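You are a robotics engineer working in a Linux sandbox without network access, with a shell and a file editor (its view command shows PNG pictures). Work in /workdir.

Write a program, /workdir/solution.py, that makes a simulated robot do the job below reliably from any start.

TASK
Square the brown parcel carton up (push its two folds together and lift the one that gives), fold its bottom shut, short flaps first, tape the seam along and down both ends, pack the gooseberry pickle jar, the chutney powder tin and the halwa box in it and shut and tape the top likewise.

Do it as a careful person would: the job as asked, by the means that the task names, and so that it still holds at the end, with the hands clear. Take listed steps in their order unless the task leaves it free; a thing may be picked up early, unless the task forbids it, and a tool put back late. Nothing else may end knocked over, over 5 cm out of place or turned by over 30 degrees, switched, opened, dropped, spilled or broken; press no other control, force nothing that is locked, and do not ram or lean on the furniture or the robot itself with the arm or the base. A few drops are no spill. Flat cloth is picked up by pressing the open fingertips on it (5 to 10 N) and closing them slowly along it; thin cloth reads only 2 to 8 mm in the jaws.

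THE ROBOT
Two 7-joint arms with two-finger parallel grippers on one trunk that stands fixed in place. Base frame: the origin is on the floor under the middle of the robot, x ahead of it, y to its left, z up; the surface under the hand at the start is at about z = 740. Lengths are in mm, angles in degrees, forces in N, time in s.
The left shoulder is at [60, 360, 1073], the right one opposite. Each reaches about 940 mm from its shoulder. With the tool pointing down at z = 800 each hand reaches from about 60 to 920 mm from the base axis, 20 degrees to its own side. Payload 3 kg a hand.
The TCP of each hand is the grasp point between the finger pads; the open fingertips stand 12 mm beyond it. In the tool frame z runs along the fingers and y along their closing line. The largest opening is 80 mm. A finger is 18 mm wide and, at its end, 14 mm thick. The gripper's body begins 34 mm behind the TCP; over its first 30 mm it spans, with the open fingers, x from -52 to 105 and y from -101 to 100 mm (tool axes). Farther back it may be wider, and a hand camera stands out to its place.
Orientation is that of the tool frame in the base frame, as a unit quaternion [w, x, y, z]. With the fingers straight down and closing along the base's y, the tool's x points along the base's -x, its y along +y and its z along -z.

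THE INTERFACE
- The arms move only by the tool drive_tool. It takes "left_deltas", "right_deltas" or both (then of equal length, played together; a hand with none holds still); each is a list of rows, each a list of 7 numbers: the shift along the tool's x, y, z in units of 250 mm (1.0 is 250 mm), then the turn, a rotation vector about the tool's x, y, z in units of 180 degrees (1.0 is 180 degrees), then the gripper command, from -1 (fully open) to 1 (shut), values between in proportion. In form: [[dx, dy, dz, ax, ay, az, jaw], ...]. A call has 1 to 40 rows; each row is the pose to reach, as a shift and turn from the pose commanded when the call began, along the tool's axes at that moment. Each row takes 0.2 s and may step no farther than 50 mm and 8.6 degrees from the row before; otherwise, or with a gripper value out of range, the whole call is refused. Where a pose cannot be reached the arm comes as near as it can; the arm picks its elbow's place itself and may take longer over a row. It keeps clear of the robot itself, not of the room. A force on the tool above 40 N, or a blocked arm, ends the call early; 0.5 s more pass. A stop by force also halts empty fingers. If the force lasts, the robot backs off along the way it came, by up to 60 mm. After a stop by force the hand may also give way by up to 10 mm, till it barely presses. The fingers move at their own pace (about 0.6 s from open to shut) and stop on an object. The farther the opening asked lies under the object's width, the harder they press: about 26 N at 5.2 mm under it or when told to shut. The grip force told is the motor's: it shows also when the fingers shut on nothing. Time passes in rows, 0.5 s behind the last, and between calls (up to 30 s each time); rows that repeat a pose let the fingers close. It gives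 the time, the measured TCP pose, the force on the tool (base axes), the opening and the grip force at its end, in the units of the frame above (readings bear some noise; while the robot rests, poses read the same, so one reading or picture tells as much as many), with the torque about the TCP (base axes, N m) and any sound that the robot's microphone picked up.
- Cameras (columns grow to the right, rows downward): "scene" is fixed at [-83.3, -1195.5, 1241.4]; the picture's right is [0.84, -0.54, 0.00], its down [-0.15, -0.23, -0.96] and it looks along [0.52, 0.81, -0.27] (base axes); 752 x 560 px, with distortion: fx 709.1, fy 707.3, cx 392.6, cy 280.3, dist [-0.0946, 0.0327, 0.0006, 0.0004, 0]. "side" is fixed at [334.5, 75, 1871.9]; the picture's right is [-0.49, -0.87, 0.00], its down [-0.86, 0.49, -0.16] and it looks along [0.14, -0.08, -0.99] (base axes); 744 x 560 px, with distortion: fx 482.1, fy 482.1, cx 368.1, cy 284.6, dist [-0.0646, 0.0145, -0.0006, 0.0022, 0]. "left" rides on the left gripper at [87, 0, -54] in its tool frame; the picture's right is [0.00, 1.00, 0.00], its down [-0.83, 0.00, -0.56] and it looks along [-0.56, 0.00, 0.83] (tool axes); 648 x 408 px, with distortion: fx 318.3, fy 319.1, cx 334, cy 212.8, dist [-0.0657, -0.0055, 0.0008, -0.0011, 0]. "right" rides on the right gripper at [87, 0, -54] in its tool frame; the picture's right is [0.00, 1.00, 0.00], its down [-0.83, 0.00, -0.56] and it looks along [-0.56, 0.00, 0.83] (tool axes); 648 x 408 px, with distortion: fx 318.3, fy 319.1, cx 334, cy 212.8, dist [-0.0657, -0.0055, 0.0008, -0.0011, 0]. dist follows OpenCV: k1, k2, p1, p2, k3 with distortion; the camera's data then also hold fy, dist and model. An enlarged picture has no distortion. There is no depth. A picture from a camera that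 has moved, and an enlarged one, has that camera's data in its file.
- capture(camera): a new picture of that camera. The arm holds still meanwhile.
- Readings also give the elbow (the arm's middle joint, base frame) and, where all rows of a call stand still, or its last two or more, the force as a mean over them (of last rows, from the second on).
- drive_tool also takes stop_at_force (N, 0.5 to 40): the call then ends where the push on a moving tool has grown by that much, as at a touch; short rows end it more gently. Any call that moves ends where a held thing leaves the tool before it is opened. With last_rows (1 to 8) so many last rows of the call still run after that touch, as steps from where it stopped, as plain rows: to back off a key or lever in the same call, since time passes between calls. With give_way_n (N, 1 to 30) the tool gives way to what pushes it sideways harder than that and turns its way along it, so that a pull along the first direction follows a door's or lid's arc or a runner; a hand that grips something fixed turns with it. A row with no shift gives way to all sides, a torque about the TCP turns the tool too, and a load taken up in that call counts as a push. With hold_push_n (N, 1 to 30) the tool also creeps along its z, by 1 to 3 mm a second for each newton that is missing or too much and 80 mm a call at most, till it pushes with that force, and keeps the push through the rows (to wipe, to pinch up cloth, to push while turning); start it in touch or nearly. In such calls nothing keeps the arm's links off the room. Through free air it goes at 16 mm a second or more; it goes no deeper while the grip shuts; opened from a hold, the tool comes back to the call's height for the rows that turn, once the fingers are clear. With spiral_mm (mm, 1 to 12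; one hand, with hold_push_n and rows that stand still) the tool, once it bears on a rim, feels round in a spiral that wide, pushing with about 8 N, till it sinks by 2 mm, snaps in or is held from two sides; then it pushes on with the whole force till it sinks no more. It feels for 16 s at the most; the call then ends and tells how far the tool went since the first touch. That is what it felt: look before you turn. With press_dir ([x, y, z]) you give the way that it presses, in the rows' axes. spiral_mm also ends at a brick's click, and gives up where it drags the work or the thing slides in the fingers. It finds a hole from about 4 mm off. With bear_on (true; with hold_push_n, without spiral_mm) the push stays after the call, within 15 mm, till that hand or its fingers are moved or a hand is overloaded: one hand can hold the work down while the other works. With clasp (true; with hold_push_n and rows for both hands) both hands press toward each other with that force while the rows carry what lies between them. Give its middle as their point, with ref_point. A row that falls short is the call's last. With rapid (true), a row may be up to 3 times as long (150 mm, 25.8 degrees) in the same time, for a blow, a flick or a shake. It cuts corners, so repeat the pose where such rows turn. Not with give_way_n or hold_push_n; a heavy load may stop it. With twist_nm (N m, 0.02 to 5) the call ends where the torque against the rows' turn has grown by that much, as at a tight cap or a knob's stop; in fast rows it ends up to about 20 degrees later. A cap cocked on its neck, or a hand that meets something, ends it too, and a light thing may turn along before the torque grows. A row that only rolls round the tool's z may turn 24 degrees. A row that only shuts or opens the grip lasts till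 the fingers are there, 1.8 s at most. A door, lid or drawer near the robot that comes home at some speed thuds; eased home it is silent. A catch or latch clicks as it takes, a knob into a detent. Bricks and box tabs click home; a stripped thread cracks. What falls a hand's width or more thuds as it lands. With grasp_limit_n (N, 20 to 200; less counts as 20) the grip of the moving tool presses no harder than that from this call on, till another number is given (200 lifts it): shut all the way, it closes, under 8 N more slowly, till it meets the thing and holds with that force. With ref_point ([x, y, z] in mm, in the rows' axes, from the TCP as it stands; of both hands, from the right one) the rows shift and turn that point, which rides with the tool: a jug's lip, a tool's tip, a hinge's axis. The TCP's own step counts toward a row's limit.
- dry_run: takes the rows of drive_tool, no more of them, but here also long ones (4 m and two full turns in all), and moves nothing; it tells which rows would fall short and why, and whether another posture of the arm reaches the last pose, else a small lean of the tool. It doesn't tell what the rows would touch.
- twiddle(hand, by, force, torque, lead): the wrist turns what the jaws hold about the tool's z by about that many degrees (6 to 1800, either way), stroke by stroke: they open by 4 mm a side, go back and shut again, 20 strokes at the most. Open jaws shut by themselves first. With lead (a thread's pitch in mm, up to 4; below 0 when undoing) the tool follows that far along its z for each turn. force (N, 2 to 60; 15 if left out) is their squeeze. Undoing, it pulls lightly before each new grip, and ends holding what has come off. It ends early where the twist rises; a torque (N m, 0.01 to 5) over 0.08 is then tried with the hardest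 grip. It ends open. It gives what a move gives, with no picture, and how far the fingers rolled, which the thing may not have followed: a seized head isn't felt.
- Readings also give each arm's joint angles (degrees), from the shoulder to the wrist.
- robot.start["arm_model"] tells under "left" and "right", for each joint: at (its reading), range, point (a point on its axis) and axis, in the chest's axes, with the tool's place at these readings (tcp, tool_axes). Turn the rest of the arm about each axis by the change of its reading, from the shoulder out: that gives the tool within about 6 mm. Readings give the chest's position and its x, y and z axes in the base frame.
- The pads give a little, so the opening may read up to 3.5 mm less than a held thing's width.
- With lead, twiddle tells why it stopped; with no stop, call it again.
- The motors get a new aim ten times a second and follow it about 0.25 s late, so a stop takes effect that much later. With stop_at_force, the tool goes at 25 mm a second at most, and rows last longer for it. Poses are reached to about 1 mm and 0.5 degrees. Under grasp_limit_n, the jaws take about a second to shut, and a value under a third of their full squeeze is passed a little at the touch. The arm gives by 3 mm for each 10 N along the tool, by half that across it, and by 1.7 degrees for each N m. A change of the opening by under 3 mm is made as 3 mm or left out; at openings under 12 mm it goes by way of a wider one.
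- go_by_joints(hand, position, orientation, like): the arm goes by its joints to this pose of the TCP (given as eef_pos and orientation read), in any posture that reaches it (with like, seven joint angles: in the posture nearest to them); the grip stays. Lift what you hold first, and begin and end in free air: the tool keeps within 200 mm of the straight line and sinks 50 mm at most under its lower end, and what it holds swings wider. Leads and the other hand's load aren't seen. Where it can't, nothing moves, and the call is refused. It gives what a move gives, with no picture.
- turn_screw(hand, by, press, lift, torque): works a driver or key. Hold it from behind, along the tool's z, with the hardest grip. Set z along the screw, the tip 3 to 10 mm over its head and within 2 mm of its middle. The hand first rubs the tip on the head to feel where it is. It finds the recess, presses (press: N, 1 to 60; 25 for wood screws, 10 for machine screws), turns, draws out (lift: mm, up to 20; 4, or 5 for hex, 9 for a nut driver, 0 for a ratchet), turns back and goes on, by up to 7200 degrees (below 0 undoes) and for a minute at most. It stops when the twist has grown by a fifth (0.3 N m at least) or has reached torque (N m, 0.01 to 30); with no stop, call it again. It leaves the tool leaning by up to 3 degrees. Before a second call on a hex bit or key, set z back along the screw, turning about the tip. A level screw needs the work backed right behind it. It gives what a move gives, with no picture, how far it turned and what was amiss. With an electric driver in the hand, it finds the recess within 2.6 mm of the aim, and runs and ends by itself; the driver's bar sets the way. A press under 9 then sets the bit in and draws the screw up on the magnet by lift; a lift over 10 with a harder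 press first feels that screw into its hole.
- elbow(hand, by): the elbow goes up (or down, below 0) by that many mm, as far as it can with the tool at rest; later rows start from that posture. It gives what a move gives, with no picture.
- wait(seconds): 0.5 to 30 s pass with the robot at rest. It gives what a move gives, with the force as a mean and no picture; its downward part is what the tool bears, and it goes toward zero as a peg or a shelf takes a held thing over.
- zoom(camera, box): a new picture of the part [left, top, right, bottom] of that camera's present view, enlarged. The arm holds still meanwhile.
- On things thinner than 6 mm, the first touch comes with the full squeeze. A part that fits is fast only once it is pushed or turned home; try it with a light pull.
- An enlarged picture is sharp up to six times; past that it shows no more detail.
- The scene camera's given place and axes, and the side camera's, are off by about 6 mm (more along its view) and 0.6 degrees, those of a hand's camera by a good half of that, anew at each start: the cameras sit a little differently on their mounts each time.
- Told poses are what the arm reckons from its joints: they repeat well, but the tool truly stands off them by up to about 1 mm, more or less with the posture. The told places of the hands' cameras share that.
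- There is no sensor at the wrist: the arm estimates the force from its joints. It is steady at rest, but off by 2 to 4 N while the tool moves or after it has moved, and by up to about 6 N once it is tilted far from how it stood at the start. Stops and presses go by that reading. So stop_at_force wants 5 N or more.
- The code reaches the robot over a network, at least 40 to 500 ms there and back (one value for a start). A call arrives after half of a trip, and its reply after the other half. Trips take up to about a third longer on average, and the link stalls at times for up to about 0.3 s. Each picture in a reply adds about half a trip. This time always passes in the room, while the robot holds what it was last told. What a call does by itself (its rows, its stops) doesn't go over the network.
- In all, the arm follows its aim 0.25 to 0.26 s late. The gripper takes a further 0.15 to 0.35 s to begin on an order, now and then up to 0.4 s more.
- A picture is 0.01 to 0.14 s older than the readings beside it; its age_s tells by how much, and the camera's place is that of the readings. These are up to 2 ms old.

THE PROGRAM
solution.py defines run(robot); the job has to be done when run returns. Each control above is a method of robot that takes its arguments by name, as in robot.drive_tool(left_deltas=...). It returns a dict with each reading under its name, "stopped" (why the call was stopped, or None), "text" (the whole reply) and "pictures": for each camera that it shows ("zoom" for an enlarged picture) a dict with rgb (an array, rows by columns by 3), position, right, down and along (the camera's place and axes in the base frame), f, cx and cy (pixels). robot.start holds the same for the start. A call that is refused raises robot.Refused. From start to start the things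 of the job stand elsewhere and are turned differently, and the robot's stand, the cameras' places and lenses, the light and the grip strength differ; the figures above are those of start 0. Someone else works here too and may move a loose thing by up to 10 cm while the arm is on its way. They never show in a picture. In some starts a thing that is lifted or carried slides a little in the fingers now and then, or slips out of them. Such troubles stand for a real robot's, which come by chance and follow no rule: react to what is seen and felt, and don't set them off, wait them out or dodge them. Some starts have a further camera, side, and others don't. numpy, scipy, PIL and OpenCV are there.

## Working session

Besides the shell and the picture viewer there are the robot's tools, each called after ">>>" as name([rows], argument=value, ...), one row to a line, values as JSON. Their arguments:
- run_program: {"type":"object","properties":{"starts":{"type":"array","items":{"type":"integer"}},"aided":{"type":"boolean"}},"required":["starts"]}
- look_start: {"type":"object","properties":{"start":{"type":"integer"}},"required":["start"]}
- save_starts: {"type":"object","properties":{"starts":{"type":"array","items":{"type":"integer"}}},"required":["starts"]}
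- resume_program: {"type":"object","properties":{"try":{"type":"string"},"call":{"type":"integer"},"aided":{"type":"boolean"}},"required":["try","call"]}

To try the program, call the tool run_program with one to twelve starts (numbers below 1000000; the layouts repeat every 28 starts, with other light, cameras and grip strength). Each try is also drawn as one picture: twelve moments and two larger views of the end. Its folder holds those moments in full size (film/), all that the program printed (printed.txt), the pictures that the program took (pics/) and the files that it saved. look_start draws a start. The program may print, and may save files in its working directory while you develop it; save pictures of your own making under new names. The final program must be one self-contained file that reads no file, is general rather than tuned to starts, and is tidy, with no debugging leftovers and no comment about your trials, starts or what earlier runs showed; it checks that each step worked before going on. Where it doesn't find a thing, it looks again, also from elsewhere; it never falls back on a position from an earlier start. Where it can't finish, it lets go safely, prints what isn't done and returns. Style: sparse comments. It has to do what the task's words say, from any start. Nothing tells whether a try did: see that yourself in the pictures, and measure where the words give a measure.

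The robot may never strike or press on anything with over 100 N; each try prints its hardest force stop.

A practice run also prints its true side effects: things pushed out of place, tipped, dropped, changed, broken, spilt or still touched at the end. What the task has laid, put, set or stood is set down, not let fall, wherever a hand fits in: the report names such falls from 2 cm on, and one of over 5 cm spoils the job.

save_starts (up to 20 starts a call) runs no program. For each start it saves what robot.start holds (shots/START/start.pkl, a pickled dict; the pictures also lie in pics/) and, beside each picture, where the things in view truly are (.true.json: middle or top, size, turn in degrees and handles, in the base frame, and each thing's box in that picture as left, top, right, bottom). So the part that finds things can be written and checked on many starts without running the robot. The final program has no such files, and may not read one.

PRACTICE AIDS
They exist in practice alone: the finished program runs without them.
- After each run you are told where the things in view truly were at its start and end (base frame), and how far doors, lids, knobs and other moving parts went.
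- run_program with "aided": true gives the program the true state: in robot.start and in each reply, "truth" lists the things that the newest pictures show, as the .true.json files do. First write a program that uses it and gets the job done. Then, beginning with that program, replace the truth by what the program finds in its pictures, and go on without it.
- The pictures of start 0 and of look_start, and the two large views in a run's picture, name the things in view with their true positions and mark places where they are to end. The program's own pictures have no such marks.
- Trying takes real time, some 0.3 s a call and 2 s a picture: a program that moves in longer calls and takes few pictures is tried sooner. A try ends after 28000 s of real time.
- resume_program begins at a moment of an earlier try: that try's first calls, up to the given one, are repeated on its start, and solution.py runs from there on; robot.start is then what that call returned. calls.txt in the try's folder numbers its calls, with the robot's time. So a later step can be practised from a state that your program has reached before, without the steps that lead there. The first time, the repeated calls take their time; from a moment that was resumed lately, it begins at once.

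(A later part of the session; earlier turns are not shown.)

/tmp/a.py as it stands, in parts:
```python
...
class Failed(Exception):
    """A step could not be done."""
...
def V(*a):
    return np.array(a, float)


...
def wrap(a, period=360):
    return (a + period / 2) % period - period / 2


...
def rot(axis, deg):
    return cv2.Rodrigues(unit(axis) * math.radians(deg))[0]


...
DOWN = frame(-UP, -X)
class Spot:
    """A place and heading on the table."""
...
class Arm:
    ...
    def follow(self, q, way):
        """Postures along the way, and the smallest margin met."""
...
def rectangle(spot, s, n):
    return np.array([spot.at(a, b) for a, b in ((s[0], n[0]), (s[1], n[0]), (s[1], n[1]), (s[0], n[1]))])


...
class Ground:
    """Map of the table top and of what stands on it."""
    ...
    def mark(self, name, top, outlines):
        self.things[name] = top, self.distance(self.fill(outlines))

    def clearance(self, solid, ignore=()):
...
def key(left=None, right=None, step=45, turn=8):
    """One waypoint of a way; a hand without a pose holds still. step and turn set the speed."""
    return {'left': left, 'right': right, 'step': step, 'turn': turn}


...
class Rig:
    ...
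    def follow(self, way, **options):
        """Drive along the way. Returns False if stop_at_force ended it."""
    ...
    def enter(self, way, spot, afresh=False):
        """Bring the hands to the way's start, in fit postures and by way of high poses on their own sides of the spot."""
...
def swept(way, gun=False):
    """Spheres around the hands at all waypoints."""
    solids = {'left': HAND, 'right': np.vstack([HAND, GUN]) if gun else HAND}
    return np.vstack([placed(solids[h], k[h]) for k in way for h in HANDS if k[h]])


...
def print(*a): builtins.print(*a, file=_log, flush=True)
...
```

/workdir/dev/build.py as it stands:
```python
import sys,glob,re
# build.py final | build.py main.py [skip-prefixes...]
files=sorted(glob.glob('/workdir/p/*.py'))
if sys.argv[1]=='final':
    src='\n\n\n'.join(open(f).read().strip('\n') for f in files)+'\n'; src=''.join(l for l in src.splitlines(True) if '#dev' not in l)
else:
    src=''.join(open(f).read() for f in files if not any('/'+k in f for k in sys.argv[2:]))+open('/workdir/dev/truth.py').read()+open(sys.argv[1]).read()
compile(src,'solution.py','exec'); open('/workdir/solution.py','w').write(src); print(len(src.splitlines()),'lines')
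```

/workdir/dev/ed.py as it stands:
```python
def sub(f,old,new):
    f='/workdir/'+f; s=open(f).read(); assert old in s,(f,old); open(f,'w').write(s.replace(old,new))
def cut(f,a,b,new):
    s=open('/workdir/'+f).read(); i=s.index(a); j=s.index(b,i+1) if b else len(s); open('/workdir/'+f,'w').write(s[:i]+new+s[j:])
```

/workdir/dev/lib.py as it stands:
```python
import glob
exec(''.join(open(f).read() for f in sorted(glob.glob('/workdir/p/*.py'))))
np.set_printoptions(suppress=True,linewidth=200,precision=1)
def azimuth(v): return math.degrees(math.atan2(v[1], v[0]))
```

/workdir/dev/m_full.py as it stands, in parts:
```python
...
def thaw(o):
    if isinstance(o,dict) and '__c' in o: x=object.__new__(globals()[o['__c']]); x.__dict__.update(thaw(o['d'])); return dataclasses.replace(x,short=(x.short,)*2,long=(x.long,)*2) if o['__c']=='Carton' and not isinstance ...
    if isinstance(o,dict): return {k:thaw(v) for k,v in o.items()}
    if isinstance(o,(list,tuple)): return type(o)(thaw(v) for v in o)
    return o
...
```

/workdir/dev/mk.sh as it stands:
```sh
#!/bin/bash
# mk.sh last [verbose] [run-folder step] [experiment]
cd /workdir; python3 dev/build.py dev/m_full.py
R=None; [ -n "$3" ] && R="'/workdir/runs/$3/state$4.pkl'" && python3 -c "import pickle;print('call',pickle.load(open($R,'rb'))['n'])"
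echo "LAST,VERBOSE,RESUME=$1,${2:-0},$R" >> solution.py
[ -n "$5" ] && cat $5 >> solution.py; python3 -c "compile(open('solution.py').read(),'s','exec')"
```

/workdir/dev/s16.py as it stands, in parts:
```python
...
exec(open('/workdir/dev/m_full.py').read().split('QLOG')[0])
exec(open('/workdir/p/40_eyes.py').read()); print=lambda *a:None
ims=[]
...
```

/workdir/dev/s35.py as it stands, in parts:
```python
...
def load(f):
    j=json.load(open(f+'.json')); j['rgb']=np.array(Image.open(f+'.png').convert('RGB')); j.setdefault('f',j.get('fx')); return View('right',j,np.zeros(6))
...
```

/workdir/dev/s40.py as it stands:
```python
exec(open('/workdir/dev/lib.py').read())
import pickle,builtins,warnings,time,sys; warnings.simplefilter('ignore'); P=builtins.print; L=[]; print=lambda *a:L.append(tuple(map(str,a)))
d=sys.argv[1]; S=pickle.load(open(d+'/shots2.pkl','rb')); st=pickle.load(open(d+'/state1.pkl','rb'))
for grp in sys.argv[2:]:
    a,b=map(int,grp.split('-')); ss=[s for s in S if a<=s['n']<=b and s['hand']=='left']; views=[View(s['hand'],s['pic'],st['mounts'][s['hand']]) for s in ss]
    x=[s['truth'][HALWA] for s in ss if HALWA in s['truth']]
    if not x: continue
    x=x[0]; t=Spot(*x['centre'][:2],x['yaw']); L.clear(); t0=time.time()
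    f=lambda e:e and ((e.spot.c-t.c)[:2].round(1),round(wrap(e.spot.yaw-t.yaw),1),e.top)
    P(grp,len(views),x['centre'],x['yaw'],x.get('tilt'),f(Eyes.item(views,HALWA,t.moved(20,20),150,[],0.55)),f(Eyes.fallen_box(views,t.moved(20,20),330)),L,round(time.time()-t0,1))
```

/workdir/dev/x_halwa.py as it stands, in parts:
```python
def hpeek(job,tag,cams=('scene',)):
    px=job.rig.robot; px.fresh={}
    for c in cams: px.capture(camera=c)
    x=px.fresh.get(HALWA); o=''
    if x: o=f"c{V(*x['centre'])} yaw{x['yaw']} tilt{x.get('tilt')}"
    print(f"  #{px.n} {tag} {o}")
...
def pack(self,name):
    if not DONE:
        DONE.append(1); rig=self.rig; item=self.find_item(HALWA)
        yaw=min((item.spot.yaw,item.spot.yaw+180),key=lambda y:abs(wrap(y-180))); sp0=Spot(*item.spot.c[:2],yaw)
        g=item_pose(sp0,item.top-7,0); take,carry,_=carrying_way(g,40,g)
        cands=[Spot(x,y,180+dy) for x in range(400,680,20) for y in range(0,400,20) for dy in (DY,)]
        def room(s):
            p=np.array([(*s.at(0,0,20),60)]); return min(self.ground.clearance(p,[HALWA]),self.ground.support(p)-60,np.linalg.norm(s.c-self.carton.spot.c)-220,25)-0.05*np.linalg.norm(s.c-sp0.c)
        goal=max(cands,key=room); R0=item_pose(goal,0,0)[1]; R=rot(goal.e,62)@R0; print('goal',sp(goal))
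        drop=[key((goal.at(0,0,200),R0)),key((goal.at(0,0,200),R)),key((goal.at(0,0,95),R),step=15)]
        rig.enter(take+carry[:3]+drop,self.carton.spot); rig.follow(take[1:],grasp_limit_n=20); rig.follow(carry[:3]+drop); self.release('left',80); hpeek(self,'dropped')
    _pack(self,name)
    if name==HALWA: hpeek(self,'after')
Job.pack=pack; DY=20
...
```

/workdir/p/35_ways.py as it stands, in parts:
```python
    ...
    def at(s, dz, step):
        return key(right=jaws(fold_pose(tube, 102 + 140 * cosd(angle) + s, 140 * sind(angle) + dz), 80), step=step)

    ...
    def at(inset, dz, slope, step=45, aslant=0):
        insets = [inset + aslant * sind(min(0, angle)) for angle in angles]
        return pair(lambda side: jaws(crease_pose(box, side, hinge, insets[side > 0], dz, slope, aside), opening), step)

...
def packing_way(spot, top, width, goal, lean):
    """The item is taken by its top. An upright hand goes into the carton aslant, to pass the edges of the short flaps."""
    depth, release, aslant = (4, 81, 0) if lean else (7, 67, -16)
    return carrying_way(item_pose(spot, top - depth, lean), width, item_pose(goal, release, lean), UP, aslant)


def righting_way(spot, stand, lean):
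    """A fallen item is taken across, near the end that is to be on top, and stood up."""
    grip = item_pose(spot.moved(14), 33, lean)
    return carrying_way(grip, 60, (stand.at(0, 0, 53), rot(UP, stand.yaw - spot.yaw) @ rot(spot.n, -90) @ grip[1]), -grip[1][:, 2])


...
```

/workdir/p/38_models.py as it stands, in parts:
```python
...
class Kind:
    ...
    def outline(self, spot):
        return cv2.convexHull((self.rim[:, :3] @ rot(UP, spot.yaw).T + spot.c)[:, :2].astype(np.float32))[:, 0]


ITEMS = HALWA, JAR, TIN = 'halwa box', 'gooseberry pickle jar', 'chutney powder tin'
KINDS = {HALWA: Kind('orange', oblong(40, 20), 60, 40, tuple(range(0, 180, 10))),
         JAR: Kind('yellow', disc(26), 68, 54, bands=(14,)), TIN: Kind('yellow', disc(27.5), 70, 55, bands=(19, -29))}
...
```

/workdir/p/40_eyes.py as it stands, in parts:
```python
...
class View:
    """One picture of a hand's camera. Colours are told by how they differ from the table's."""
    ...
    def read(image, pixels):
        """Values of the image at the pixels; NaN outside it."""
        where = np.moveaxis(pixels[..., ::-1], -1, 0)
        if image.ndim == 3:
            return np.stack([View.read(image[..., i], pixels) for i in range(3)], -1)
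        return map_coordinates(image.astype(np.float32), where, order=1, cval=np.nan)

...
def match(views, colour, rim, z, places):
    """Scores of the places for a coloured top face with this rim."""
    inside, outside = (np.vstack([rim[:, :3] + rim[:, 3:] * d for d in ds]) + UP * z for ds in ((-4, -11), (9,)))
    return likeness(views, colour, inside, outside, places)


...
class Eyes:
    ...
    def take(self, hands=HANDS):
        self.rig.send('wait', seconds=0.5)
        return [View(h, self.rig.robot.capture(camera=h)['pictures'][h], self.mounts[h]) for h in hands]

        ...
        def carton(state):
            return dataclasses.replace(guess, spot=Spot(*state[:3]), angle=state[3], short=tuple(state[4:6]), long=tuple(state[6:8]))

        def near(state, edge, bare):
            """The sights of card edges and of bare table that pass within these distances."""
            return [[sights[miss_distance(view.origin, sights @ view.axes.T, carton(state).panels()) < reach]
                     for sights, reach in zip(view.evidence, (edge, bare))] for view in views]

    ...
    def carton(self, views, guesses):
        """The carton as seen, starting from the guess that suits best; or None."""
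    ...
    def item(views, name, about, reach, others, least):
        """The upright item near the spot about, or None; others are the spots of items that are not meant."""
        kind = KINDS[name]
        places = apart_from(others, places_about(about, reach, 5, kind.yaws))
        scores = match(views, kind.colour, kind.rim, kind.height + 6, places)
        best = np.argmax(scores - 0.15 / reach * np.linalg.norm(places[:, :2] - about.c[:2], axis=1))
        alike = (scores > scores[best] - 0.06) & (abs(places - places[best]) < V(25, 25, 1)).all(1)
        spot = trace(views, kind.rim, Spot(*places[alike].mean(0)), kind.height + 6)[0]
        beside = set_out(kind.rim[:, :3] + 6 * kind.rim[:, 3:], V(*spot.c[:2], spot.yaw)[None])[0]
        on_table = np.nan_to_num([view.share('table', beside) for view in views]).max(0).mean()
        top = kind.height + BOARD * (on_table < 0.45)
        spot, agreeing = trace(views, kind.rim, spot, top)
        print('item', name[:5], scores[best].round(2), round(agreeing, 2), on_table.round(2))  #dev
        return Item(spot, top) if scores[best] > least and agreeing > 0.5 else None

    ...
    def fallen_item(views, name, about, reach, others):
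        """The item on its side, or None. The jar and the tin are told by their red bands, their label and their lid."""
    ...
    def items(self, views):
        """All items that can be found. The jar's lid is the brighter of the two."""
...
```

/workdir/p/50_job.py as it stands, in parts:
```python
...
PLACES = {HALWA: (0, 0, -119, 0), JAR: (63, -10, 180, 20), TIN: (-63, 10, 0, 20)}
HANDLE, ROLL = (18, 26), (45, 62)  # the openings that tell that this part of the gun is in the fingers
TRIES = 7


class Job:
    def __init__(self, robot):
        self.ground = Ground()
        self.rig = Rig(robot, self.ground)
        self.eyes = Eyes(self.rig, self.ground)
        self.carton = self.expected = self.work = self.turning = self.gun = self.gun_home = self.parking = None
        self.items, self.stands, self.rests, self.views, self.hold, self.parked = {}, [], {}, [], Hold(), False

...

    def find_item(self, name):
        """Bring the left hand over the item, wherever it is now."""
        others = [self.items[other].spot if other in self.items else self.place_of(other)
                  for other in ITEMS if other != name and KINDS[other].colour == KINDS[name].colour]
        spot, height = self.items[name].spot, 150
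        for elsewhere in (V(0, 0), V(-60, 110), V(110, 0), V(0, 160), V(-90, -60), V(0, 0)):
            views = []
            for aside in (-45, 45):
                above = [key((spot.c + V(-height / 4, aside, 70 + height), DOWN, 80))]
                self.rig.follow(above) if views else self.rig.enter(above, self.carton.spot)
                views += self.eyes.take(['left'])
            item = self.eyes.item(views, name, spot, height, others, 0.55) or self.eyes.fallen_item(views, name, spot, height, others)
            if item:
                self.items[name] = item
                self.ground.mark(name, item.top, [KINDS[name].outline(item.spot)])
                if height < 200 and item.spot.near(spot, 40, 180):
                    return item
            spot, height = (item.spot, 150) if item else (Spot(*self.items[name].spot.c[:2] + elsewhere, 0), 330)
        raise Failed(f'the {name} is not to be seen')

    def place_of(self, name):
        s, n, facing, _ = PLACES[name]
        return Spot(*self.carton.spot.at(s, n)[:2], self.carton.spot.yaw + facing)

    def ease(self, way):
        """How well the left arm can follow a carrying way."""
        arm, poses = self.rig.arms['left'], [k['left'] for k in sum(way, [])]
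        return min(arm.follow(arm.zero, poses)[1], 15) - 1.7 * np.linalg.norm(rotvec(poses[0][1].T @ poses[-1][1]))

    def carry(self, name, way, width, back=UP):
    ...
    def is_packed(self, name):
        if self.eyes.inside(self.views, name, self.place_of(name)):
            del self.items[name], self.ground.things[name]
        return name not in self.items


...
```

View /workdir/view/a.png

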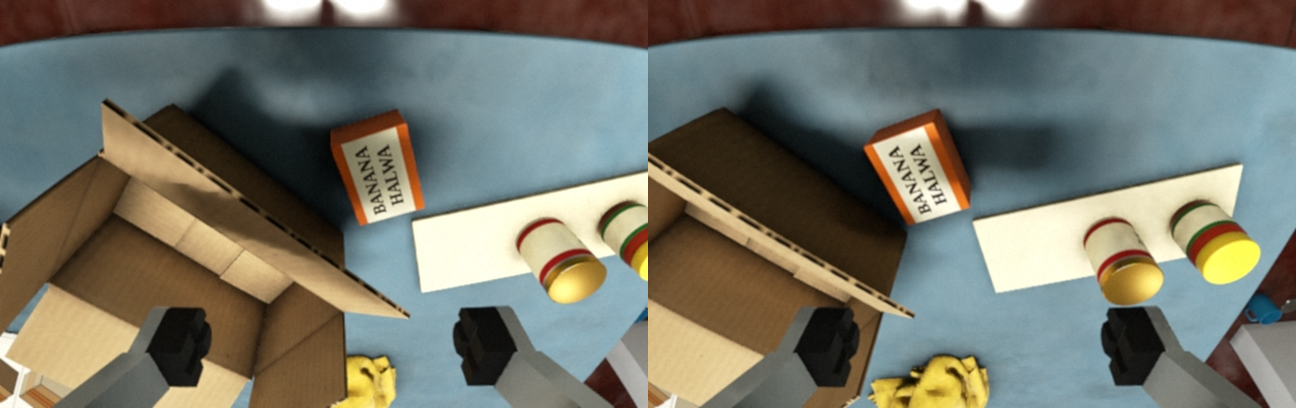

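```bash
cd /workdir && export OMP_NUM_THREADS=1 && grep -n "def pick_up" -A36 p/50_job.py
```

```text
372:    def pick_up(self, name, spot):
373-        """Stand a fallen item up on the board; if it is hemmed in, bring it into the open first."""
374-        def room(*ways):
375-            solid = swept(sum(ways, []))
376-            return min(self.ground.clearance(solid, [name]), carton.clearance(solid), 8)
377-
378-        def stands(yaws):
379-            return [Spot(*stand.c[:2], yaw) for stand in self.stands for yaw in yaws]
380-
381-        carton, kind = Ground(), KINDS[name]
382-        carton.mark('carton', 170, [rectangle(self.carton.spot, (-104, 104), (-74, 74))])
383-        # The box is too long for the fingers, so it is stood on its end.
384-        turns, across = ((-90, 90), kind.height) if name == HALWA else ((0,), kind.width)
385-        options = [(room(way[0], way[2]), way, stand, across) for stand in stands(range(-120, 61, 30)) for turn in turns
386-                   for way in (righting_way(Spot(*spot.c[:2], spot.yaw + turn), stand, lean) for lean in (35, 20, 5))]
387-        options += [(room(way[0], way[2], righting_way(stand, stand, 20)[0]) - 6, way, stand, kind.height)
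388-                    for stand in stands(range(90, 271, 45))
389-                    for way in (freeing_way(spot, stand, lean, side) for lean in (35, 15) for side in (-1, 1))]
390-        options = sorted(options, key=lambda option: -option[0])[:70]
391-        _, way, stand, width = max(options, key=lambda option: 3 * option[0] + self.ease(option[1]))
392-        self.carry(name, way, width, -way[2][0]['left'][1][:, 2])
393-        self.items[name].spot = stand
394-
395-    def pack(self, name):
396-        item, goal, lean, width = self.find_item(name), self.place_of(name), PLACES[name][3], KINDS[name].width
397-        if item.fallen:
398-            return self.pick_up(name, item.spot)
399-        yaws = range(0, 360, 20) if lean else (item.spot.yaw, item.spot.yaw + 180)
400-        ways = [packing_way(Spot(*item.spot.c[:2], yaw), item.top, width, goal, lean) for yaw in yaws]
401-        self.carry(name, max(ways, key=lambda way: 3 * min(self.ground.clearance(swept(way[0]), [name]), 8) + self.ease(way)), width)
402-
403-    def is_packed(self, name):
404-        if self.eyes.inside(self.views, name, self.place_of(name)):
405-            del self.items[name], self.ground.things[name]
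406-        return name not in self.items
407-
408-
```

```bash
cd /workdir && export OMP_NUM_THREADS=1 && python3 - <<'E'
exec(open('dev/ed.py').read())
cut('p/50_job.py','    def pick_up(','    def is_packed(','''    def room(self, name, *ways):
        """How much room, up to what is enough, the hand has on these ways to and from the item."""
        solid = swept(sum(ways, []))
        return min(self.ground.clearance(solid, [name]), self.carton_map.clearance(solid), 8)

    def pick_up(self, name, spot):
        """Stand a fallen item up on the board; if it is hemmed in, bring it into the open first."""
        def stands(yaws):
            return [Spot(*stand.c[:2], yaw) for stand in self.stands for yaw in yaws]

        kind, room = KINDS[name], functools.partial(self.room, name)
        # The box is too long for the fingers, so it is stood on its end.
        turns, across = ((-90, 90), kind.height) if name == HALWA else ((0,), kind.width)
        options = [(room(way[0], way[2]), way, stand, across) for stand in stands(range(-120, 61, 30)) for turn in turns
                   for way in (righting_way(Spot(*spot.c[:2], spot.yaw + turn), stand, lean) for lean in (35, 20, 5))]
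        options += [(room(way[0], way[2], righting_way(stand, stand, 20)[0]) - 6, way, stand, kind.height)
                    for stand in stands(range(90, 271, 45))
                    for way in (freeing_way(spot, stand, lean, side) for lean in (35, 15) for side in (-1, 1))]
        options = sorted(options, key=lambda option: -option[0])[:70]
        _, way, stand, width = max(options, key=lambda option: 3 * option[0] + self.ease(option[1]))
        self.carry(name, way, width, -way[2][0]['left'][1][:, 2])
        self.items[name].spot = stand

    def pack(self, name):
        item, goal, lean, width = self.find_item(name), self.place_of(name), PLACES[name][3], KINDS[name].width
        for part, top, half_width in (('walls', 170, 74), ('flaps', 140, 125)):
            self.carton_map.mark(part, top, [rectangle(self.carton.spot, (-104, 104), (-half_width, half_width))])
        if item.fallen:
            return self.pick_up(name, item.spot)
        yaws = range(0, 360, 20) if lean else (item.spot.yaw, item.spot.yaw + 180)
        ways = [packing_way(Spot(*item.spot.c[:2], yaw), item.top, width, goal, lean) for yaw in yaws]
        self.carry(name, max(ways, key=lambda way: 3 * self.room(name, way[0]) + self.ease(way)), width)

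''')
sub('p/50_job.py',"        self.ground = Ground()\n","        self.ground, self.carton_map = Ground(), Ground()\n")
E
python3 - <<'E'
exec(open('/workdir/dev/lib.py').read())
import pickle,glob
exec(open('/workdir/dev/m_full.py').read().split('QLOG')[0])
# would the carton's flaps change the grips of undisturbed items?
for f in sorted(glob.glob('/workdir/runs/1[01]*/state11.pkl')):
    st=pickle.load(open(f,'rb')); j=thaw(st['job'])
    if HALWA not in j['items'] or st['step']!=11 or len(j['items'])<3: continue
    g=Ground()
    for part, top, hw in (('walls', 170, 74), ('flaps', 140, 125)): g.mark(part, top, [rectangle(j['carton'].spot, (-104, 104), (-hw, hw))])
    o=[]
    for n,it in j['items'].items():
        yaws=range(0,360,20) if n!=HALWA else (it.spot.yaw,it.spot.yaw+180)
        c=[g.clearance(swept(packing_way(Spot(*it.spot.c[:2],y),it.top,50,it.spot,PLACES[n][3])[0])) for y in yaws]; o.append((round(min(c)),round(max(c))))
    print(f.split('/')[3],o)
E
```

```text
111_start106 [(4, 4), (97, 195), (17, 118)]
111_start112 [(95, 133), (183, 285), (111, 212)]
111_start113 [(144, 144), (-52, 50), (29, 126)]
111_start114 [(183, 183), (-25, 74), (69, 164)]
111_start115 [(130, 130), (-30, 64), (15, 111)]
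111_start116 [(155, 155), (-38, 56), (36, 136)]
111_start117 [(28, 28), (129, 223), (45, 148)]
111_start118 [(5, 22), (90, 182), (11, 111)]
111_start119 [(72, 126), (106, 205), (80, 178)]
111_start120 [(216, 216), (55, 155), (108, 206)]
```

```bash
cd /workdir && sed -i 's/self.carton.spot.c)-220,25)/self.carton.spot.c)-300,25)/' dev/x_halwa.py && dev/mk.sh 99 0 111_start117 11 dev/x_halwa.py
```

```text
2128 lines
call 170
```

>>> resume_program(try="111_start117", call=170, aided=true)

```text
start 117: the program ran to its end; ended at 823 s after 161 calls; force stops 0; side effects: none; picture: runs/121_start117/film.png
truly, at the start (base frame, mm): brown parcel carton middle [623.0, -68.0, 742.0], turned -93.0 degrees; gooseberry pickle jar middle [569.0, 321.0, 782.0], turned -165.0 degrees; brown parcel carton inside top [579.0, -66.0, 813.0], turned -93.0 degrees; chutney powder tin middle [592.0, 234.0, 783.0], turned -165.0 degrees; halwa box middle [615.0, 147.0, 778.0], turned -165.0 degrees; food board middle [592.0, 234.0, 744.0], turned -165.0 degrees; brown parcel carton back bottom flap middle [529.0, -203.0, 751.0], turned to 0.0 degrees (shut 90.0, open 0.0); brown parcel carton front bottom flap middle [537.0, -63.0, 742.0], turned to 0.0 degrees (shut 90.0, open 0.0); brown parcel carton left bottom flap middle [542.0, -34.0, 748.0], turned to 0.0 degrees (shut 90.0, open 0.0); brown parcel carton back wall middle [616.0, -208.0, 751.0], turned to 178.0 degrees (shut 90.0, open 0.0); brown parcel carton right bottom flap middle [532.0, -233.0, 744.0], turned to -0.0 degrees (shut 90.0, open 0.0); brown parcel carton left wall middle [625.0, -38.0, 748.0], turned to 2.0 degrees (shut 90.0, open 0.0); brown parcel carton back top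 flap middle [702.0, -212.0, 751.0], turned to 0.0 degrees (shut 90.0, open 0.0); brown parcel carton left top flap middle [707.0, -42.0, 748.0], turned to 0.0 degrees (shut 90.0, open 0.0); brown parcel carton front top flap middle [709.0, -73.0, 742.0], turned to 0.0 degrees (shut 90.0, open 0.0); blue tape gun middle [581.0, -390.0, 769.0], turned 9.0 degrees
truly, at the end (base frame, mm): brown parcel carton middle [641.0, -133.0, 792.0], turned -135.0 degrees; gooseberry pickle jar middle [539.0, -119.0, 781.0], turned -158.0 degrees; brown parcel carton inside top [590.0, -83.0, 748.0], turned -135.0 degrees; chutney powder tin middle [641.0, -50.0, 782.0], turned -161.0 degrees; halwa box middle [587.0, -82.0, 777.0], turned -73.0 degrees; brown parcel carton right top flap middle [540.0, -132.0, 839.0], turned to 90.0 degrees (shut 90.0, open 0.0); brown parcel carton back top flap middle [559.0, -62.0, 843.0], turned to 90.3 degrees (shut 90.0, open 0.0); brown parcel carton left top flap middle [635.0, -39.0, 839.0], turned to 90.0 degrees (shut 90.0, open 0.0); brown parcel carton front top flap middle [615.0, -108.0, 843.0], turned to 90.3 degrees (shut 90.0, open 0.0); brown parcel carton right wall middle [516.0, -158.0, 792.0], turned to 87.2 degrees (shut 90.0, open 0.0); brown parcel carton back wall middle [534.0, -37.0, 792.0], turned to 92.8 degrees (shut 90.0, open 0.0)
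truly, parts that move: brown parcel carton back bottom flap turns from 90 (shut) to 0 (open) degrees: 0 at the start, 0 to 90.1 on the way, 90 at the end; brown parcel carton front bottom flap turns from 90 (shut) to 0 (open) degrees: 0 at the start, 0 to 90.1 on the way, 90 at the end; brown parcel carton left bottom flap turns from 90 (shut) to 0 (open) degrees: 0 at the start, 0 to 89.7 on the way, 89.7 at the end; brown parcel carton back wall turns from 90 (shut) to 0 (open) degrees: 178 at the start, 92.8 to 178 on the way, 92.8 at the end; brown parcel carton right bottom flap turns from 90 (shut) to 0 (open) degrees: -0 at the start, -0 to 89.7 on the way, 89.7 at the end; brown parcel carton left wall turns from 90 (shut) to 0 (open) degrees: 2 at the start, 2 to 87.2 on the way, 87.2 at the end; brown parcel carton back top flap turns from 90 (shut) to 0 (open) degrees: 0 at the start, -77.3 to 90.3 on the way, 90.3 at the end; brown parcel carton left top flap turns from 90 (shut) to 0 (open) degrees: 0 at the start, -0.2 to 104.2 on the way, 90 at the end
```

```bash
cd /workdir && grep -v "^gun \|fit \|go_by\|dry\|drive " runs/121*/log.txt | cut -c1-130 | head -70
```

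```text
== 11 pack the halwa box #170 t0 real0
item halwa 0.91 0.88 0.0
  #177 halwa ('(612.9,147.2,14.8)', np.int64(68)) ('(2.0,-0.7,179.8)', 68.0)
goal (460.0,200.0,200.0)
   #183 MOVED halwa box by[-142.    9.   -8.] to[473. 156. 770.] [740.0, 800.0]
  #183 dropped c[473. 156. 770.] yaw-144.0 tilt0
item halwa 0.35 0.73 0.62
  #190 halwa None None
box 0.4 0.63
item halwa 0.6 1.0 0.62
  #197 halwa ('(473.5,156.4,36.2)', np.int64(60)) ('(-0.6,0.0,-179.8)', 60.0)
item halwa 0.81 0.98 0.51
  #204 halwa ('(470.8,157.3,34.4)', np.int64(60)) ('(1.0,-2.4,178.4)', 60.0)
   #211 MOVED halwa box by[ 105. -251.    7.] to[578. -95. 777.] [747.0, 807.0]
  #211 after c[578. -95. 777.] yaw-71.0 tilt0
inside halwa 0.8181957006454468
== 12 pack the gooseberry pickle jar #216 t538 real79
item goose 1.0 0.9 0.0
  #223 goose ('(566.6,322.7,0.6)', np.int64(76)) ('(1.9,-2.2,165.6)', 76.0)
   #233 MOVED gooseberry by[ -37. -454.   -1.] to[ 532. -133.  781.] [747.0, 815.0]
inside goose 0.9281941652297974
== 13 pack the chutney powder tin #234 t578 real120
item chutn 0.94 0.83 0.0
  #241 chutn ('(589.7,235.3,-0.2)', np.int64(78)) ('(1.8,-1.9,164.8)', 78.0)
   #251 MOVED chutney po by[  38. -295.   -1.] to[630. -61. 782.] [747.0, 817.0]
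inside chutn 0.9733907580375671
== 14 fold the short top flaps #252 t618 real158
== 15 fold the long top flaps #262 t645 real183
== 16 tape the top #272 t679 real224
  #276 gun ('(583.4,-431.8,8.3)', False) (-0.7,-0.7,-0.7) [584.0, -431.0, 769.0]
   #286 MOVED blue tape  by[-232.  317.  315.] to[ 352. -114. 1084.] [920.0, 1248.0]
hold [ 19.1 181.6   0.8] 198 296
   #316 MOVED gooseberry by[10. 19.  0.] to[ 539. -119.  781.] [747.0, 815.0]
   #316 MOVED chutney po by[14. 15.  0.] to[641. -50. 782.] [747.0, 817.0]
   #316 MOVED halwa box by[12. 17.  0.] to[587. -82. 777.] [747.0, 807.0]
   #321 MOVED blue tape  by[ 247. -273. -315.] to[ 599. -387.  769.] [740.0, 798.0]
seam [0.8 0.6 0.7]
== 17 lay the tape gun aside #322 t809 real391
  #326 gun ('(598.9,-388.5,8.1)', False) (-0.3,-1.5,-0.9) [599.0, -387.0, 769.0]
== end #331 t822 real401
```

```bash
cd /workdir && sed -i 's/R=rot(goal.e,62)@R0/R=rot(goal.e,70)@R0/; s/(goal.at(0,0,95),R),step=15/(goal.at(0,0,102),R),step=15/; s/DY=20/DY=-15/' dev/x_halwa.py && dev/mk.sh 13 0 111_start117 11 dev/x_halwa.py
```

```text
2128 lines
call 170
```

>>> resume_program(try="111_start117", call=170, aided=true)

```text
start 117: the program ran to its end; ended at 547 s after 55 calls; force stops 0; side effects: parcel halwa was dropped, not set down; halwa box was let fall 6 cm into its place; picture: runs/122_start117/film.png
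truly, at the start (base frame, mm): brown parcel carton middle [623.0, -68.0, 742.0], turned -93.0 degrees; gooseberry pickle jar middle [569.0, 321.0, 782.0], turned -165.0 degrees; brown parcel carton inside top [579.0, -66.0, 813.0], turned -93.0 degrees; chutney powder tin middle [592.0, 234.0, 783.0], turned -165.0 degrees; halwa box middle [615.0, 147.0, 778.0], turned -165.0 degrees; food board middle [592.0, 234.0, 744.0], turned -165.0 degrees; brown parcel carton back bottom flap middle [529.0, -203.0, 751.0], turned to 0.0 degrees (shut 90.0, open 0.0); brown parcel carton front bottom flap middle [537.0, -63.0, 742.0], turned to 0.0 degrees (shut 90.0, open 0.0); brown parcel carton left bottom flap middle [542.0, -34.0, 748.0], turned to 0.0 degrees (shut 90.0, open 0.0); brown parcel carton back wall middle [616.0, -208.0, 751.0], turned to 178.0 degrees (shut 90.0, open 0.0); brown parcel carton right bottom flap middle [532.0, -233.0, 744.0], turned to -0.0 degrees (shut 90.0, open 0.0); brown parcel carton left wall middle [625.0, -38.0, 748.0], turned to 2.0 degrees (shut 90.0, open 0.0); brown parcel carton back top flap middle [702.0, -212.0, 751.0], turned to 0.0 degrees (shut 90.0, open 0.0); brown parcel carton left top flap middle [707.0, -42.0, 748.0], turned to 0.0 degrees (shut 90.0, open 0.0); brown parcel carton front top flap middle [709.0, -73.0, 742.0], turned to 0.0 degrees (shut 90.0, open 0.0); blue tape gun middle [581.0, -390.0, 769.0], turned 9.0 degrees
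truly, at the end (base frame, mm): brown parcel carton middle [634.0, -147.0, 792.0], turned -133.0 degrees; gooseberry pickle jar middle [569.0, 321.0, 782.0], turned -165.0 degrees; brown parcel carton inside top [582.0, -98.0, 748.0], turned -133.0 degrees; chutney powder tin middle [592.0, 234.0, 783.0], turned -165.0 degrees; halwa box middle [452.0, 173.0, 770.0], turned 165.0 degrees; brown parcel carton back top flap middle [503.0, -34.0, 863.0], turned to -55.3 degrees (shut 90.0, open 0.0); brown parcel carton right top flap middle [510.0, -175.0, 875.0], turned to 0.2 degrees (shut 90.0, open 0.0); brown parcel carton left top flap middle [649.0, -26.0, 875.0], turned to -0.2 degrees (shut 90.0, open 0.0); brown parcel carton back wall middle [525.0, -54.0, 792.0], turned to 92.8 degrees (shut 90.0, open 0.0); brown parcel carton front top flap middle [655.0, -167.0, 864.0], turned to -53.9 degrees (shut 90.0, open 0.0); brown parcel carton left wall middle [649.0, -26.0, 792.0], turned to 87.2 degrees (shut 90.0, open 0.0); food board middle [592.0, 234.0, 744.0], turned -165.0 degrees; brown parcel carton right wall middle [510.0, -175.0, 792.0], turned to 87.2 degrees (shut 90.0, open 0.0)
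truly, parts that move: brown parcel carton back bottom flap turns from 90 (shut) to 0 (open) degrees: 0 at the start, 0 to 90.1 on the way, 90.1 at the end; brown parcel carton front bottom flap turns from 90 (shut) to 0 (open) degrees: 0 at the start, 0 to 90.1 on the way, 90.1 at the end; brown parcel carton left bottom flap turns from 90 (shut) to 0 (open) degrees: 0 at the start, 0 to 89.7 on the way, 89.7 at the end; brown parcel carton back wall turns from 90 (shut) to 0 (open) degrees: 178 at the start, 92.8 to 178 on the way, 92.8 at the end; brown parcel carton right bottom flap turns from 90 (shut) to 0 (open) degrees: -0 at the start, -0 to 89.7 on the way, 89.7 at the end; brown parcel carton left wall turns from 90 (shut) to 0 (open) degrees: 2 at the start, 2 to 87.2 on the way, 87.2 at the end; brown parcel carton back top flap turns from 90 (shut) to 0 (open) degrees: 0 at the start, -55.3 to 0 on the way, -55.3 at the end; brown parcel carton left top flap turns from 90 (shut) to 0 (open) degrees: 0 at the start, -0.2 to 0 on the way, -0.2 at the end
```

```bash
cd /workdir && grep -v "^gun \|fit \|go_by\|dry\|drive " runs/122*/log.txt | cut -c1-130 | head -50
```

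```text
== 11 pack the halwa box #170 t0 real0
item halwa 0.91 0.88 0.0
  #177 halwa ('(612.9,147.2,14.8)', np.int64(68)) ('(2.0,-0.7,179.8)', 68.0)
goal (460.0,200.0,165.0)
   #183 MOVED halwa box by[-163.   26.   -8.] to[452. 173. 770.] [740.0, 800.0]
  #183 dropped c[452. 173. 770.] yaw165.0 tilt0
item halwa 0.13 0.64 0.5
  #190 halwa None None
box 0.29 0.69
item halwa 0.49 0.9 0.76
  #197 halwa None None
box 0.47 0.71
item halwa 0.38 0.82 0.0
  #204 halwa None None
box 0.44 0.75
item halwa 0.4 0.7 0.0
  #211 halwa None None
box 0.4 0.81
item halwa 0.07 0.73 0.0
  #218 halwa None None
box 0.35 0.72
item halwa 0.93 1.0 0.53
  #225 halwa ('(452.2,172.7,164.9)', np.int64(60)) ('(-0.3,0.2,-0.1)', 60.0)
ep,test)
                                                                          ~~~~~~~~~~~^^^^^^^^^^^
  File "solution.py", line 1598, in perform
    self.attempt(action)
    ~~~~~~~~~~~~^^^^^^^^
  File "solution.py", line 1605, in attempt
    action()
    ~~~~~~^^
  File "solution.py", line 2149, in pack
    _pack(self,name)
    ~~~~~^^^^^^^^^^^
  File "solution.py", line 1951, in pack
    item, goal, lean, width = self.find_item(name), self.place_of(name), PLACES[name][3], KINDS[name].width
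                              ~~~~~~~~~~~~~~^^^^^^
  File "solution.py", line 1904, in find_item
    raise Failed(f'the {name} is not to be seen')
<run_path>.Failed: the halwa box is not to be seen

== end #225 t547 real99
```

```bash
cd /workdir && export OMP_NUM_THREADS=1 && python3 - <<'E'
exec(open('/workdir/dev/lib.py').read())
import pickle
from PIL import Image
S=[s for s in pickle.load(open('runs/122_start117/shots2.pkl','rb')) if s['hand']=='left' and 185<s['n']<226]
print([s['n'] for s in S]); M=Image.new('RGB',(1296,272*3))
for i,s in enumerate(S[:8]+S[-1:]):
    v=View('left',s['pic'],np.zeros(6)); m=v.rgb.astype(np.uint8); m[v.masks['orange']]=(255,0,255); M.paste(Image.fromarray(m).resize((432,272)),(432*(i%3),272*(i//3)))
M.save('view/a.png')
E
```

```text
[187, 190, 194, 197, 201, 204, 208, 211, 215, 218, 222, 225]
```

View /workdir/view/a.png

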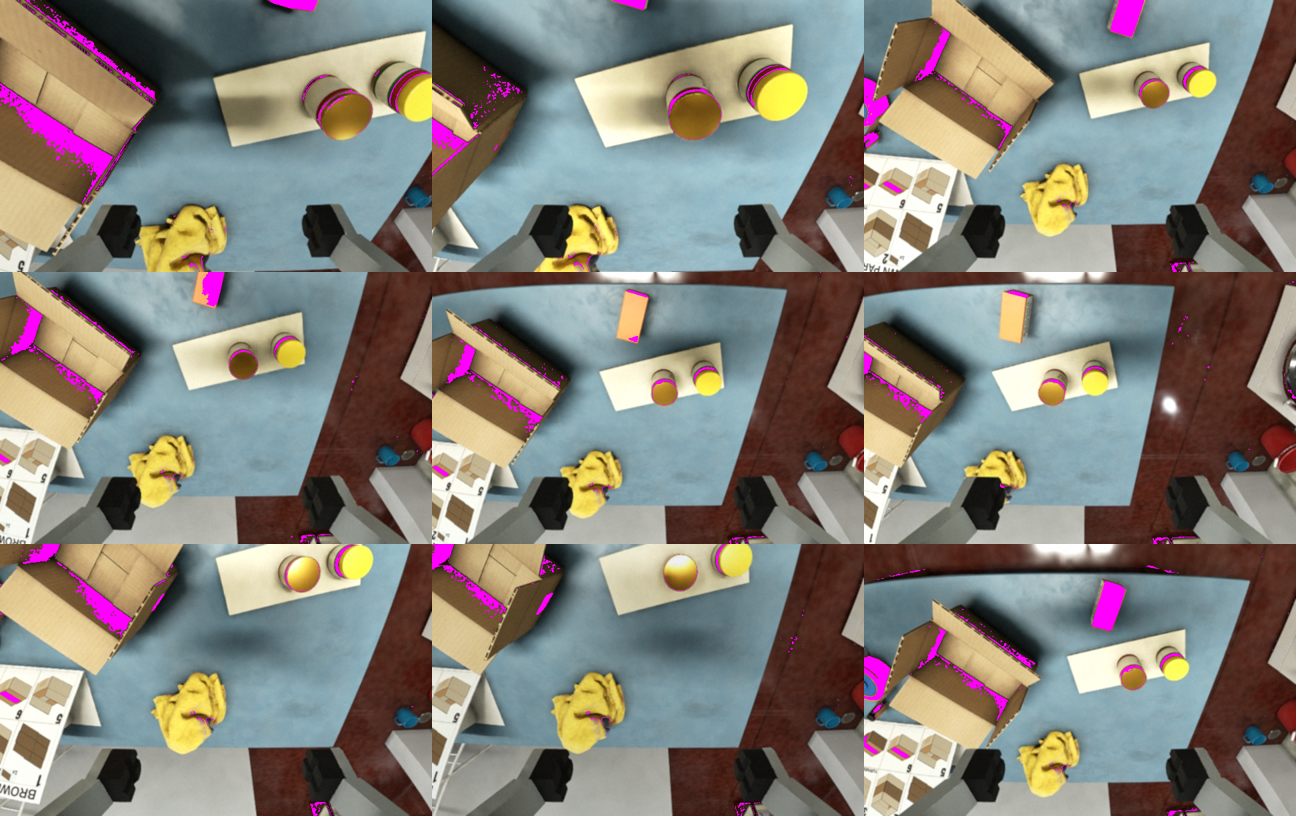

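```bash
cd /workdir && export OMP_NUM_THREADS=1 && python3 - <<'E'
exec(open('dev/ed.py').read())
sub('p/40_eyes.py','''        scores = match(views, kind.colour, kind.rim, kind.height + 6, places)
        best =''','''        scores = match(views, kind.colour, kind.rim, kind.height + 6, places)
        if name == HALWA and scores.max() < 0.75:  # glare bleaches its top to the colour of card
            scores = np.maximum(scores, match(views, 'card', kind.rim, kind.height + 6, places) - 0.2)
        best =''')
cut('p/50_job.py','    def find_item(','    def place_of(','''    def find_item(self, name):
        """Bring the left hand over the item, wherever it is now."""
        others = [self.items[other].spot if other in self.items else self.place_of(other)
                  for other in ITEMS if other != name and KINDS[other].colour == KINDS[name].colour]
        spot, height, misses = self.items[name].spot, 150, 0
        for _ in range(2 * len(ELSEWHERE)):
            views = []
            for aside in (-45, 45):
                above = [key((spot.c + V(-height / 4, aside, 70 + height), DOWN, 80))]
                self.rig.follow(above) if views else self.rig.enter(above, self.carton.spot)
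                views += self.eyes.take(['left'])
            item = self.eyes.item(views, name, spot, height, others, 0.55) or self.eyes.fallen_item(views, name, spot, height, others)
            if item:
                self.items[name] = item
                self.ground.mark(name, item.top, [KINDS[name].outline(item.spot)])
                if item.spot.near(spot, 40, 180):
                    return item
                spot, height, misses = item.spot, 150, 0
            else:
                spot, height, misses = Spot(*self.items[name].spot.c[:2] + ELSEWHERE[misses % len(ELSEWHERE)], 0), 330, misses + 1
        raise Failed(f'the {name} is not to be seen')

''')
sub('p/50_job.py','TRIES = 7\n','ELSEWHERE = (0, 0), (-90, -60), (-60, 110), (110, 0), (0, 160), (-180, 40)  # where to look for an item that has gone\nTRIES = 7\n')
E
python3 dev/s40.py runs/111_start117 1-2; cp runs/111_start117/state1.pkl runs/122_start117/; cp runs/111_start117/state1.pkl runs/121_start117/;  cp runs/111_start117/state1.pkl runs/120_start117/
cat > dev/s41.py <<'E'
exec(open('/workdir/dev/lib.py').read())
import pickle,builtins,warnings,time,sys,os; warnings.simplefilter('ignore'); P=builtins.print; L=[]; print=lambda *a:L.append(tuple(map(str,a))[-3:])
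for d in sys.argv[1:]:
    S=pickle.load(open(d+'/shots2.pkl','rb')); st=pickle.load(open(sorted(f for f in __import__('glob').glob(d+'/state1*.pkl'))[0],'rb')); T=None
    for a,b,c in zip(S,S[1:],S[2:]+[None]):
        T=a['truth'].get(HALWA,T); T=b['truth'].get(HALWA,T)
        if a['hand']==b['hand']=='left' and b['n']-a['n']==3 and T:
            views=[View('left',s['pic'],st['mounts']['left']) for s in (a,b)]; pos=(views[0].origin+views[1].origin)/2; h=150 if pos[2]<1100 else 330
            about=Spot(pos[0]+87+h/4,pos[1],0); L.clear(); e=Eyes.item(views,HALWA,about,h,[],0.55) or Eyes.fallen_item(views,HALWA,about,h,[])
            P(d[5:],b['n'],h,T['centre'],T.get('tilt'),e and ((e.spot.c-V(*T['centre']))[:2].round(),round(wrap(2*(e.spot.yaw-T['yaw']))/2),e.fallen),L)
E
(python3 dev/s41.py runs/122_start117 runs/121_start117 runs/120_start117 runs/119_start130 > /tmp/a.txt & python3 dev/s41.py runs/097_start77 runs/106_start101 runs/088_start36 runs/097_start60 > /tmp/b.txt; wait); cat /tmp/a.txt /tmp/b.txt | cut -c1-170
```

```text
122_start117 177 150 [615.0, 147.0, 778.0] 0 (array([-2.,  0.]), 0, False) [('0.91', '0.9', '0.0')]
122_start117 190 150 [452.0, 173.0, 770.0] 0 None [('0.21', '0.7', '0.57'), ('box', '0.29', '0.71')]
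122_start117 197 330 [452.0, 173.0, 770.0] 0 None [('0.48', '0.9', '0.77'), ('box', '0.47', '0.66')]
122_start117 204 330 [452.0, 173.0, 770.0] 0 (array([0., 2.]), 0, False) [('0.79', '1.0', '0.52')]
122_start117 211 330 [452.0, 173.0, 770.0] 0 None [('0.41', '0.76', '0.0'), ('box', '0.39', '0.83')]
122_start117 218 330 [452.0, 173.0, 770.0] 0 None [('0.42', '0.88', '0.52'), ('box', '0.33', '0.81')]
122_start117 225 330 [452.0, 173.0, 770.0] 0 (array([ 0., -0.]), 0, False) [('0.91', '1.0', '0.53')]
121_start117 177 150 [615.0, 147.0, 778.0] 0 (array([-2.,  0.]), 0, False) [('0.91', '0.9', '0.0')]
121_start117 190 150 [473.0, 156.0, 770.0] 0 None [('0.34', '0.68', '0.54'), ('box', '0.4', '0.72')]
121_start117 197 330 [473.0, 156.0, 770.0] 0 (array([1., 0.]), 0, False) [('0.73', '1.0', '0.62')]
121_start117 204 150 [473.0, 156.0, 770.0] 0 (array([-2.,  1.]), -2, False) [('0.84', '0.96', '0.52')]
121_start117 223 150 [578.0, -95.0, 777.0] 0 None [('0.16', '0.7', '0.33'), ('box', '0.31', '0.71')]
121_start117 241 150 [578.0, -95.0, 777.0] 0 None [('0.02', '0.61', '0.0'), ('box', '0.22', '0.69')]
120_start117 177 150 [615.0, 147.0, 778.0] 0 (array([-2.,  0.]), 0, False) [('0.92', '1.0', '0.0')]
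120_start117 190 150 [507.0, 48.0, 760.0] 90 (array([-1.,  4.]), 90, True) [('0.4', '0.82', '0.23'), ('box', '0.79', '0.89')]
120_start117 197 150 [507.0, 48.0, 760.0] 90 (array([-3., -0.]), -90, True) [('0.5', '0.68', '0.0'), ('box', '0.91', '0.95')]
119_start130 24 150 [700.0, 141.0, 778.0] 0 (array([-1.,  0.]), 0, False) [('0.96', '1.0', '0.0')]
119_start130 52 150 [578.0, 31.0, 764.0] 88 None [('0.35', '0.88', '0.18'), ('box', '0.38', '0.85')]
119_start130 59 330 [578.0, 31.0, 764.0] 88 (array([1., 2.]), -89, True) [('0.34', '0.87', '0.0'), ('box', '0.75', '1.0')]
119_start130 66 330 [578.0, 31.0, 764.0] 88 (array([-3.,  4.]), 85, True) [('0.47', '0.87', '0.0'), ('box', '0.72', '0.76')]
119_start130 73 330 [578.0, 31.0, 764.0] 88 None [('0.53', '0.9', '0.26'), ('box', '0.33', '0.93')]
119_start130 80 330 [578.0, 31.0, 764.0] 88 None [('0.43', '0.89', '0.0'), ('box', '0.57', '0.74')]
119_start130 87 330 [578.0, 31.0, 764.0] 88 (array([2., 2.]), -89, True) [('0.36', '0.74', '0.66'), ('box', '0.93', '1.0')]
097_start77 181 150 [452.0, 341.0, 778.0] 0 (array([-2., -1.]), 0, False) [('0.95', '0.95', '0.0')]
097_start77 199 150 [479.0, 107.0, 780.0] 90 None [('0.01', '0.73', '0.0'), ('box', '0.23', '0.58')]
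097_start77 206 150 [479.0, 107.0, 780.0] 90 None [('0.0', '0.82', '0.0'), ('box', '0.23', '0.72')]
097_start77 213 330 [479.0, 107.0, 780.0] 90 (array([-0., -9.]), 89, False) [('0.83', '0.68', '0.49')]
097_start77 220 150 [479.0, 107.0, 780.0] 90 (array([ 4., -4.]), -90, False) [('0.91', '0.65', '0.51')]
097_start77 238 150 [496.0, -115.0, 785.0] 92 None [('0.26', '0.59', '0.16'), ('box', '0.24', '0.67')]
097_start77 256 150 [496.0, -116.0, 785.0] 92 None [('0.08', '0.68', '0.18'), ('box', '0.18', '0.7')]
106_start101 162 150 [546.0, 130.0, 778.0] 0 (array([-0.,  0.]), -1, False) [('0.95', '0.95', '0.0')]
106_start101 180 150 [546.0, 129.0, 778.0] 0 (array([-0.,  0.]), -1, False) [('0.94', '0.95', '0.0')]
106_start101 199 150 [517.0, -147.0, 777.0] 0 None [('0.4', '0.87', '0.45'), ('box', '0.29', '0.76')]
106_start101 218 150 [517.0, -147.0, 777.0] 0 None [('0.22', '0.73', '0.28'), ('box', '0.34', '0.85')]
106_start101 236 150 [517.0, -147.0, 777.0] 0 None [('0.34', '0.72', '0.47'), ('box', '0.34', '0.8')]
106_start101 243 150 [517.0, -147.0, 777.0] 0 None [('0.31', '0.68', '0.5'), ('box', '0.36', '0.69')]
106_start101 250 330 [517.0, -147.0, 777.0] 0 (array([1., 2.]), 0, False) [('0.78', '1.0', '0.0')]
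106_start101 258 150 [517.0, -147.0, 777.0] 0 (array([-1., -1.]), 0, False) [('0.76', '0.93', '0.0')]
106_start101 276 150 [515.0, -146.0, 777.0] 0 (array([-1., -2.]), 0, False) [('0.77', '0.95', '0.0')]
106_start101 294 150 [513.0, -145.0, 777.0] 0 (array([-1., -2.]), 0, False) [('0.76', '0.98', '0.0')]
088_start36 288 150 [717.0, 278.0, 778.0] 0 (array([-0., -0.]), 0, False) [('1.0', '1.0', '0.0')]
088_start36 306 150 [539.0, -86.0, 777.0] 0 None [('0.15', '0.8', '0.47'), ('box', '0.21', '0.71')]
088_start36 324 150 [539.0, -86.0, 777.0] 0 None [('0.13', '0.7', '0.48'), ('box', '0.2', '0.8')]
088_start36 342 150 [539.0, -86.0, 777.0] 0 None [('0.22', '0.66', '0.43'), ('box', '0.23', '0.69')]
088_start36 360 150 [539.0, -86.0, 777.0] 0 None [('0.07', '0.74', '0.0'), ('box', '0.2', '0.69')]
088_start36 378 150 [539.0, -86.0, 777.0] 0 None [('0.09', '0.7', '0.26'), ('box', '0.19', '0.78')]
097_start60 164 150 [593.0, 295.0, 778.0] 0 (array([-3.,  0.]), 1, False) [('0.92', '1.0', '0.0')]
097_start60 182 150 [528.0, -111.0, 777.0] 0 None [('0.26', '0.73', '0.3'), ('box', '0.37', '0.74')]
097_start60 200 150 [528.0, -111.0, 777.0] 0 None [('0.37', '0.69', '0.55'), ('box', '0.49', '0.62')]
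097_start60 218 150 [528.0, -111.0, 777.0] 0 None [('0.18', '0.65', '0.21'), ('box', '0.19', '0.71')]
```

```bash
cd /workdir && python3 - <<'E'
exec(open('dev/ed.py').read())
sub('p/40_eyes.py',"kind.height + 6, places) - 0.2)","kind.height + 6, places) - 0.25)")
s=open('dev/x_halwa.py').read()
s=s.replace("    if not DONE:\n        DONE.append(1); rig","    while len(DONE)<4:\n        DONE.append(1); rig").replace("rot(goal.e,70)","rot(goal.e,(62,55,75,48)[len(DONE)-1])").replace("(goal.at(0,0,102),R)","(goal.at(0,0,(92,88,105,100)[len(DONE)-1]),R)")
s=s.replace("hpeek(self,'dropped')\n","hpeek(self,'dropped')\n        if (rig.robot.fresh.get(HALWA) or {}).get('centre',[0,0,999])[2]<769: DONE.extend([1]*4)\n")
open('dev/x_halwa.py','w').write(s)
E
dev/mk.sh 13 0 111_start117 11 dev/x_halwa.py
```

```text
2133 lines
call 170
```

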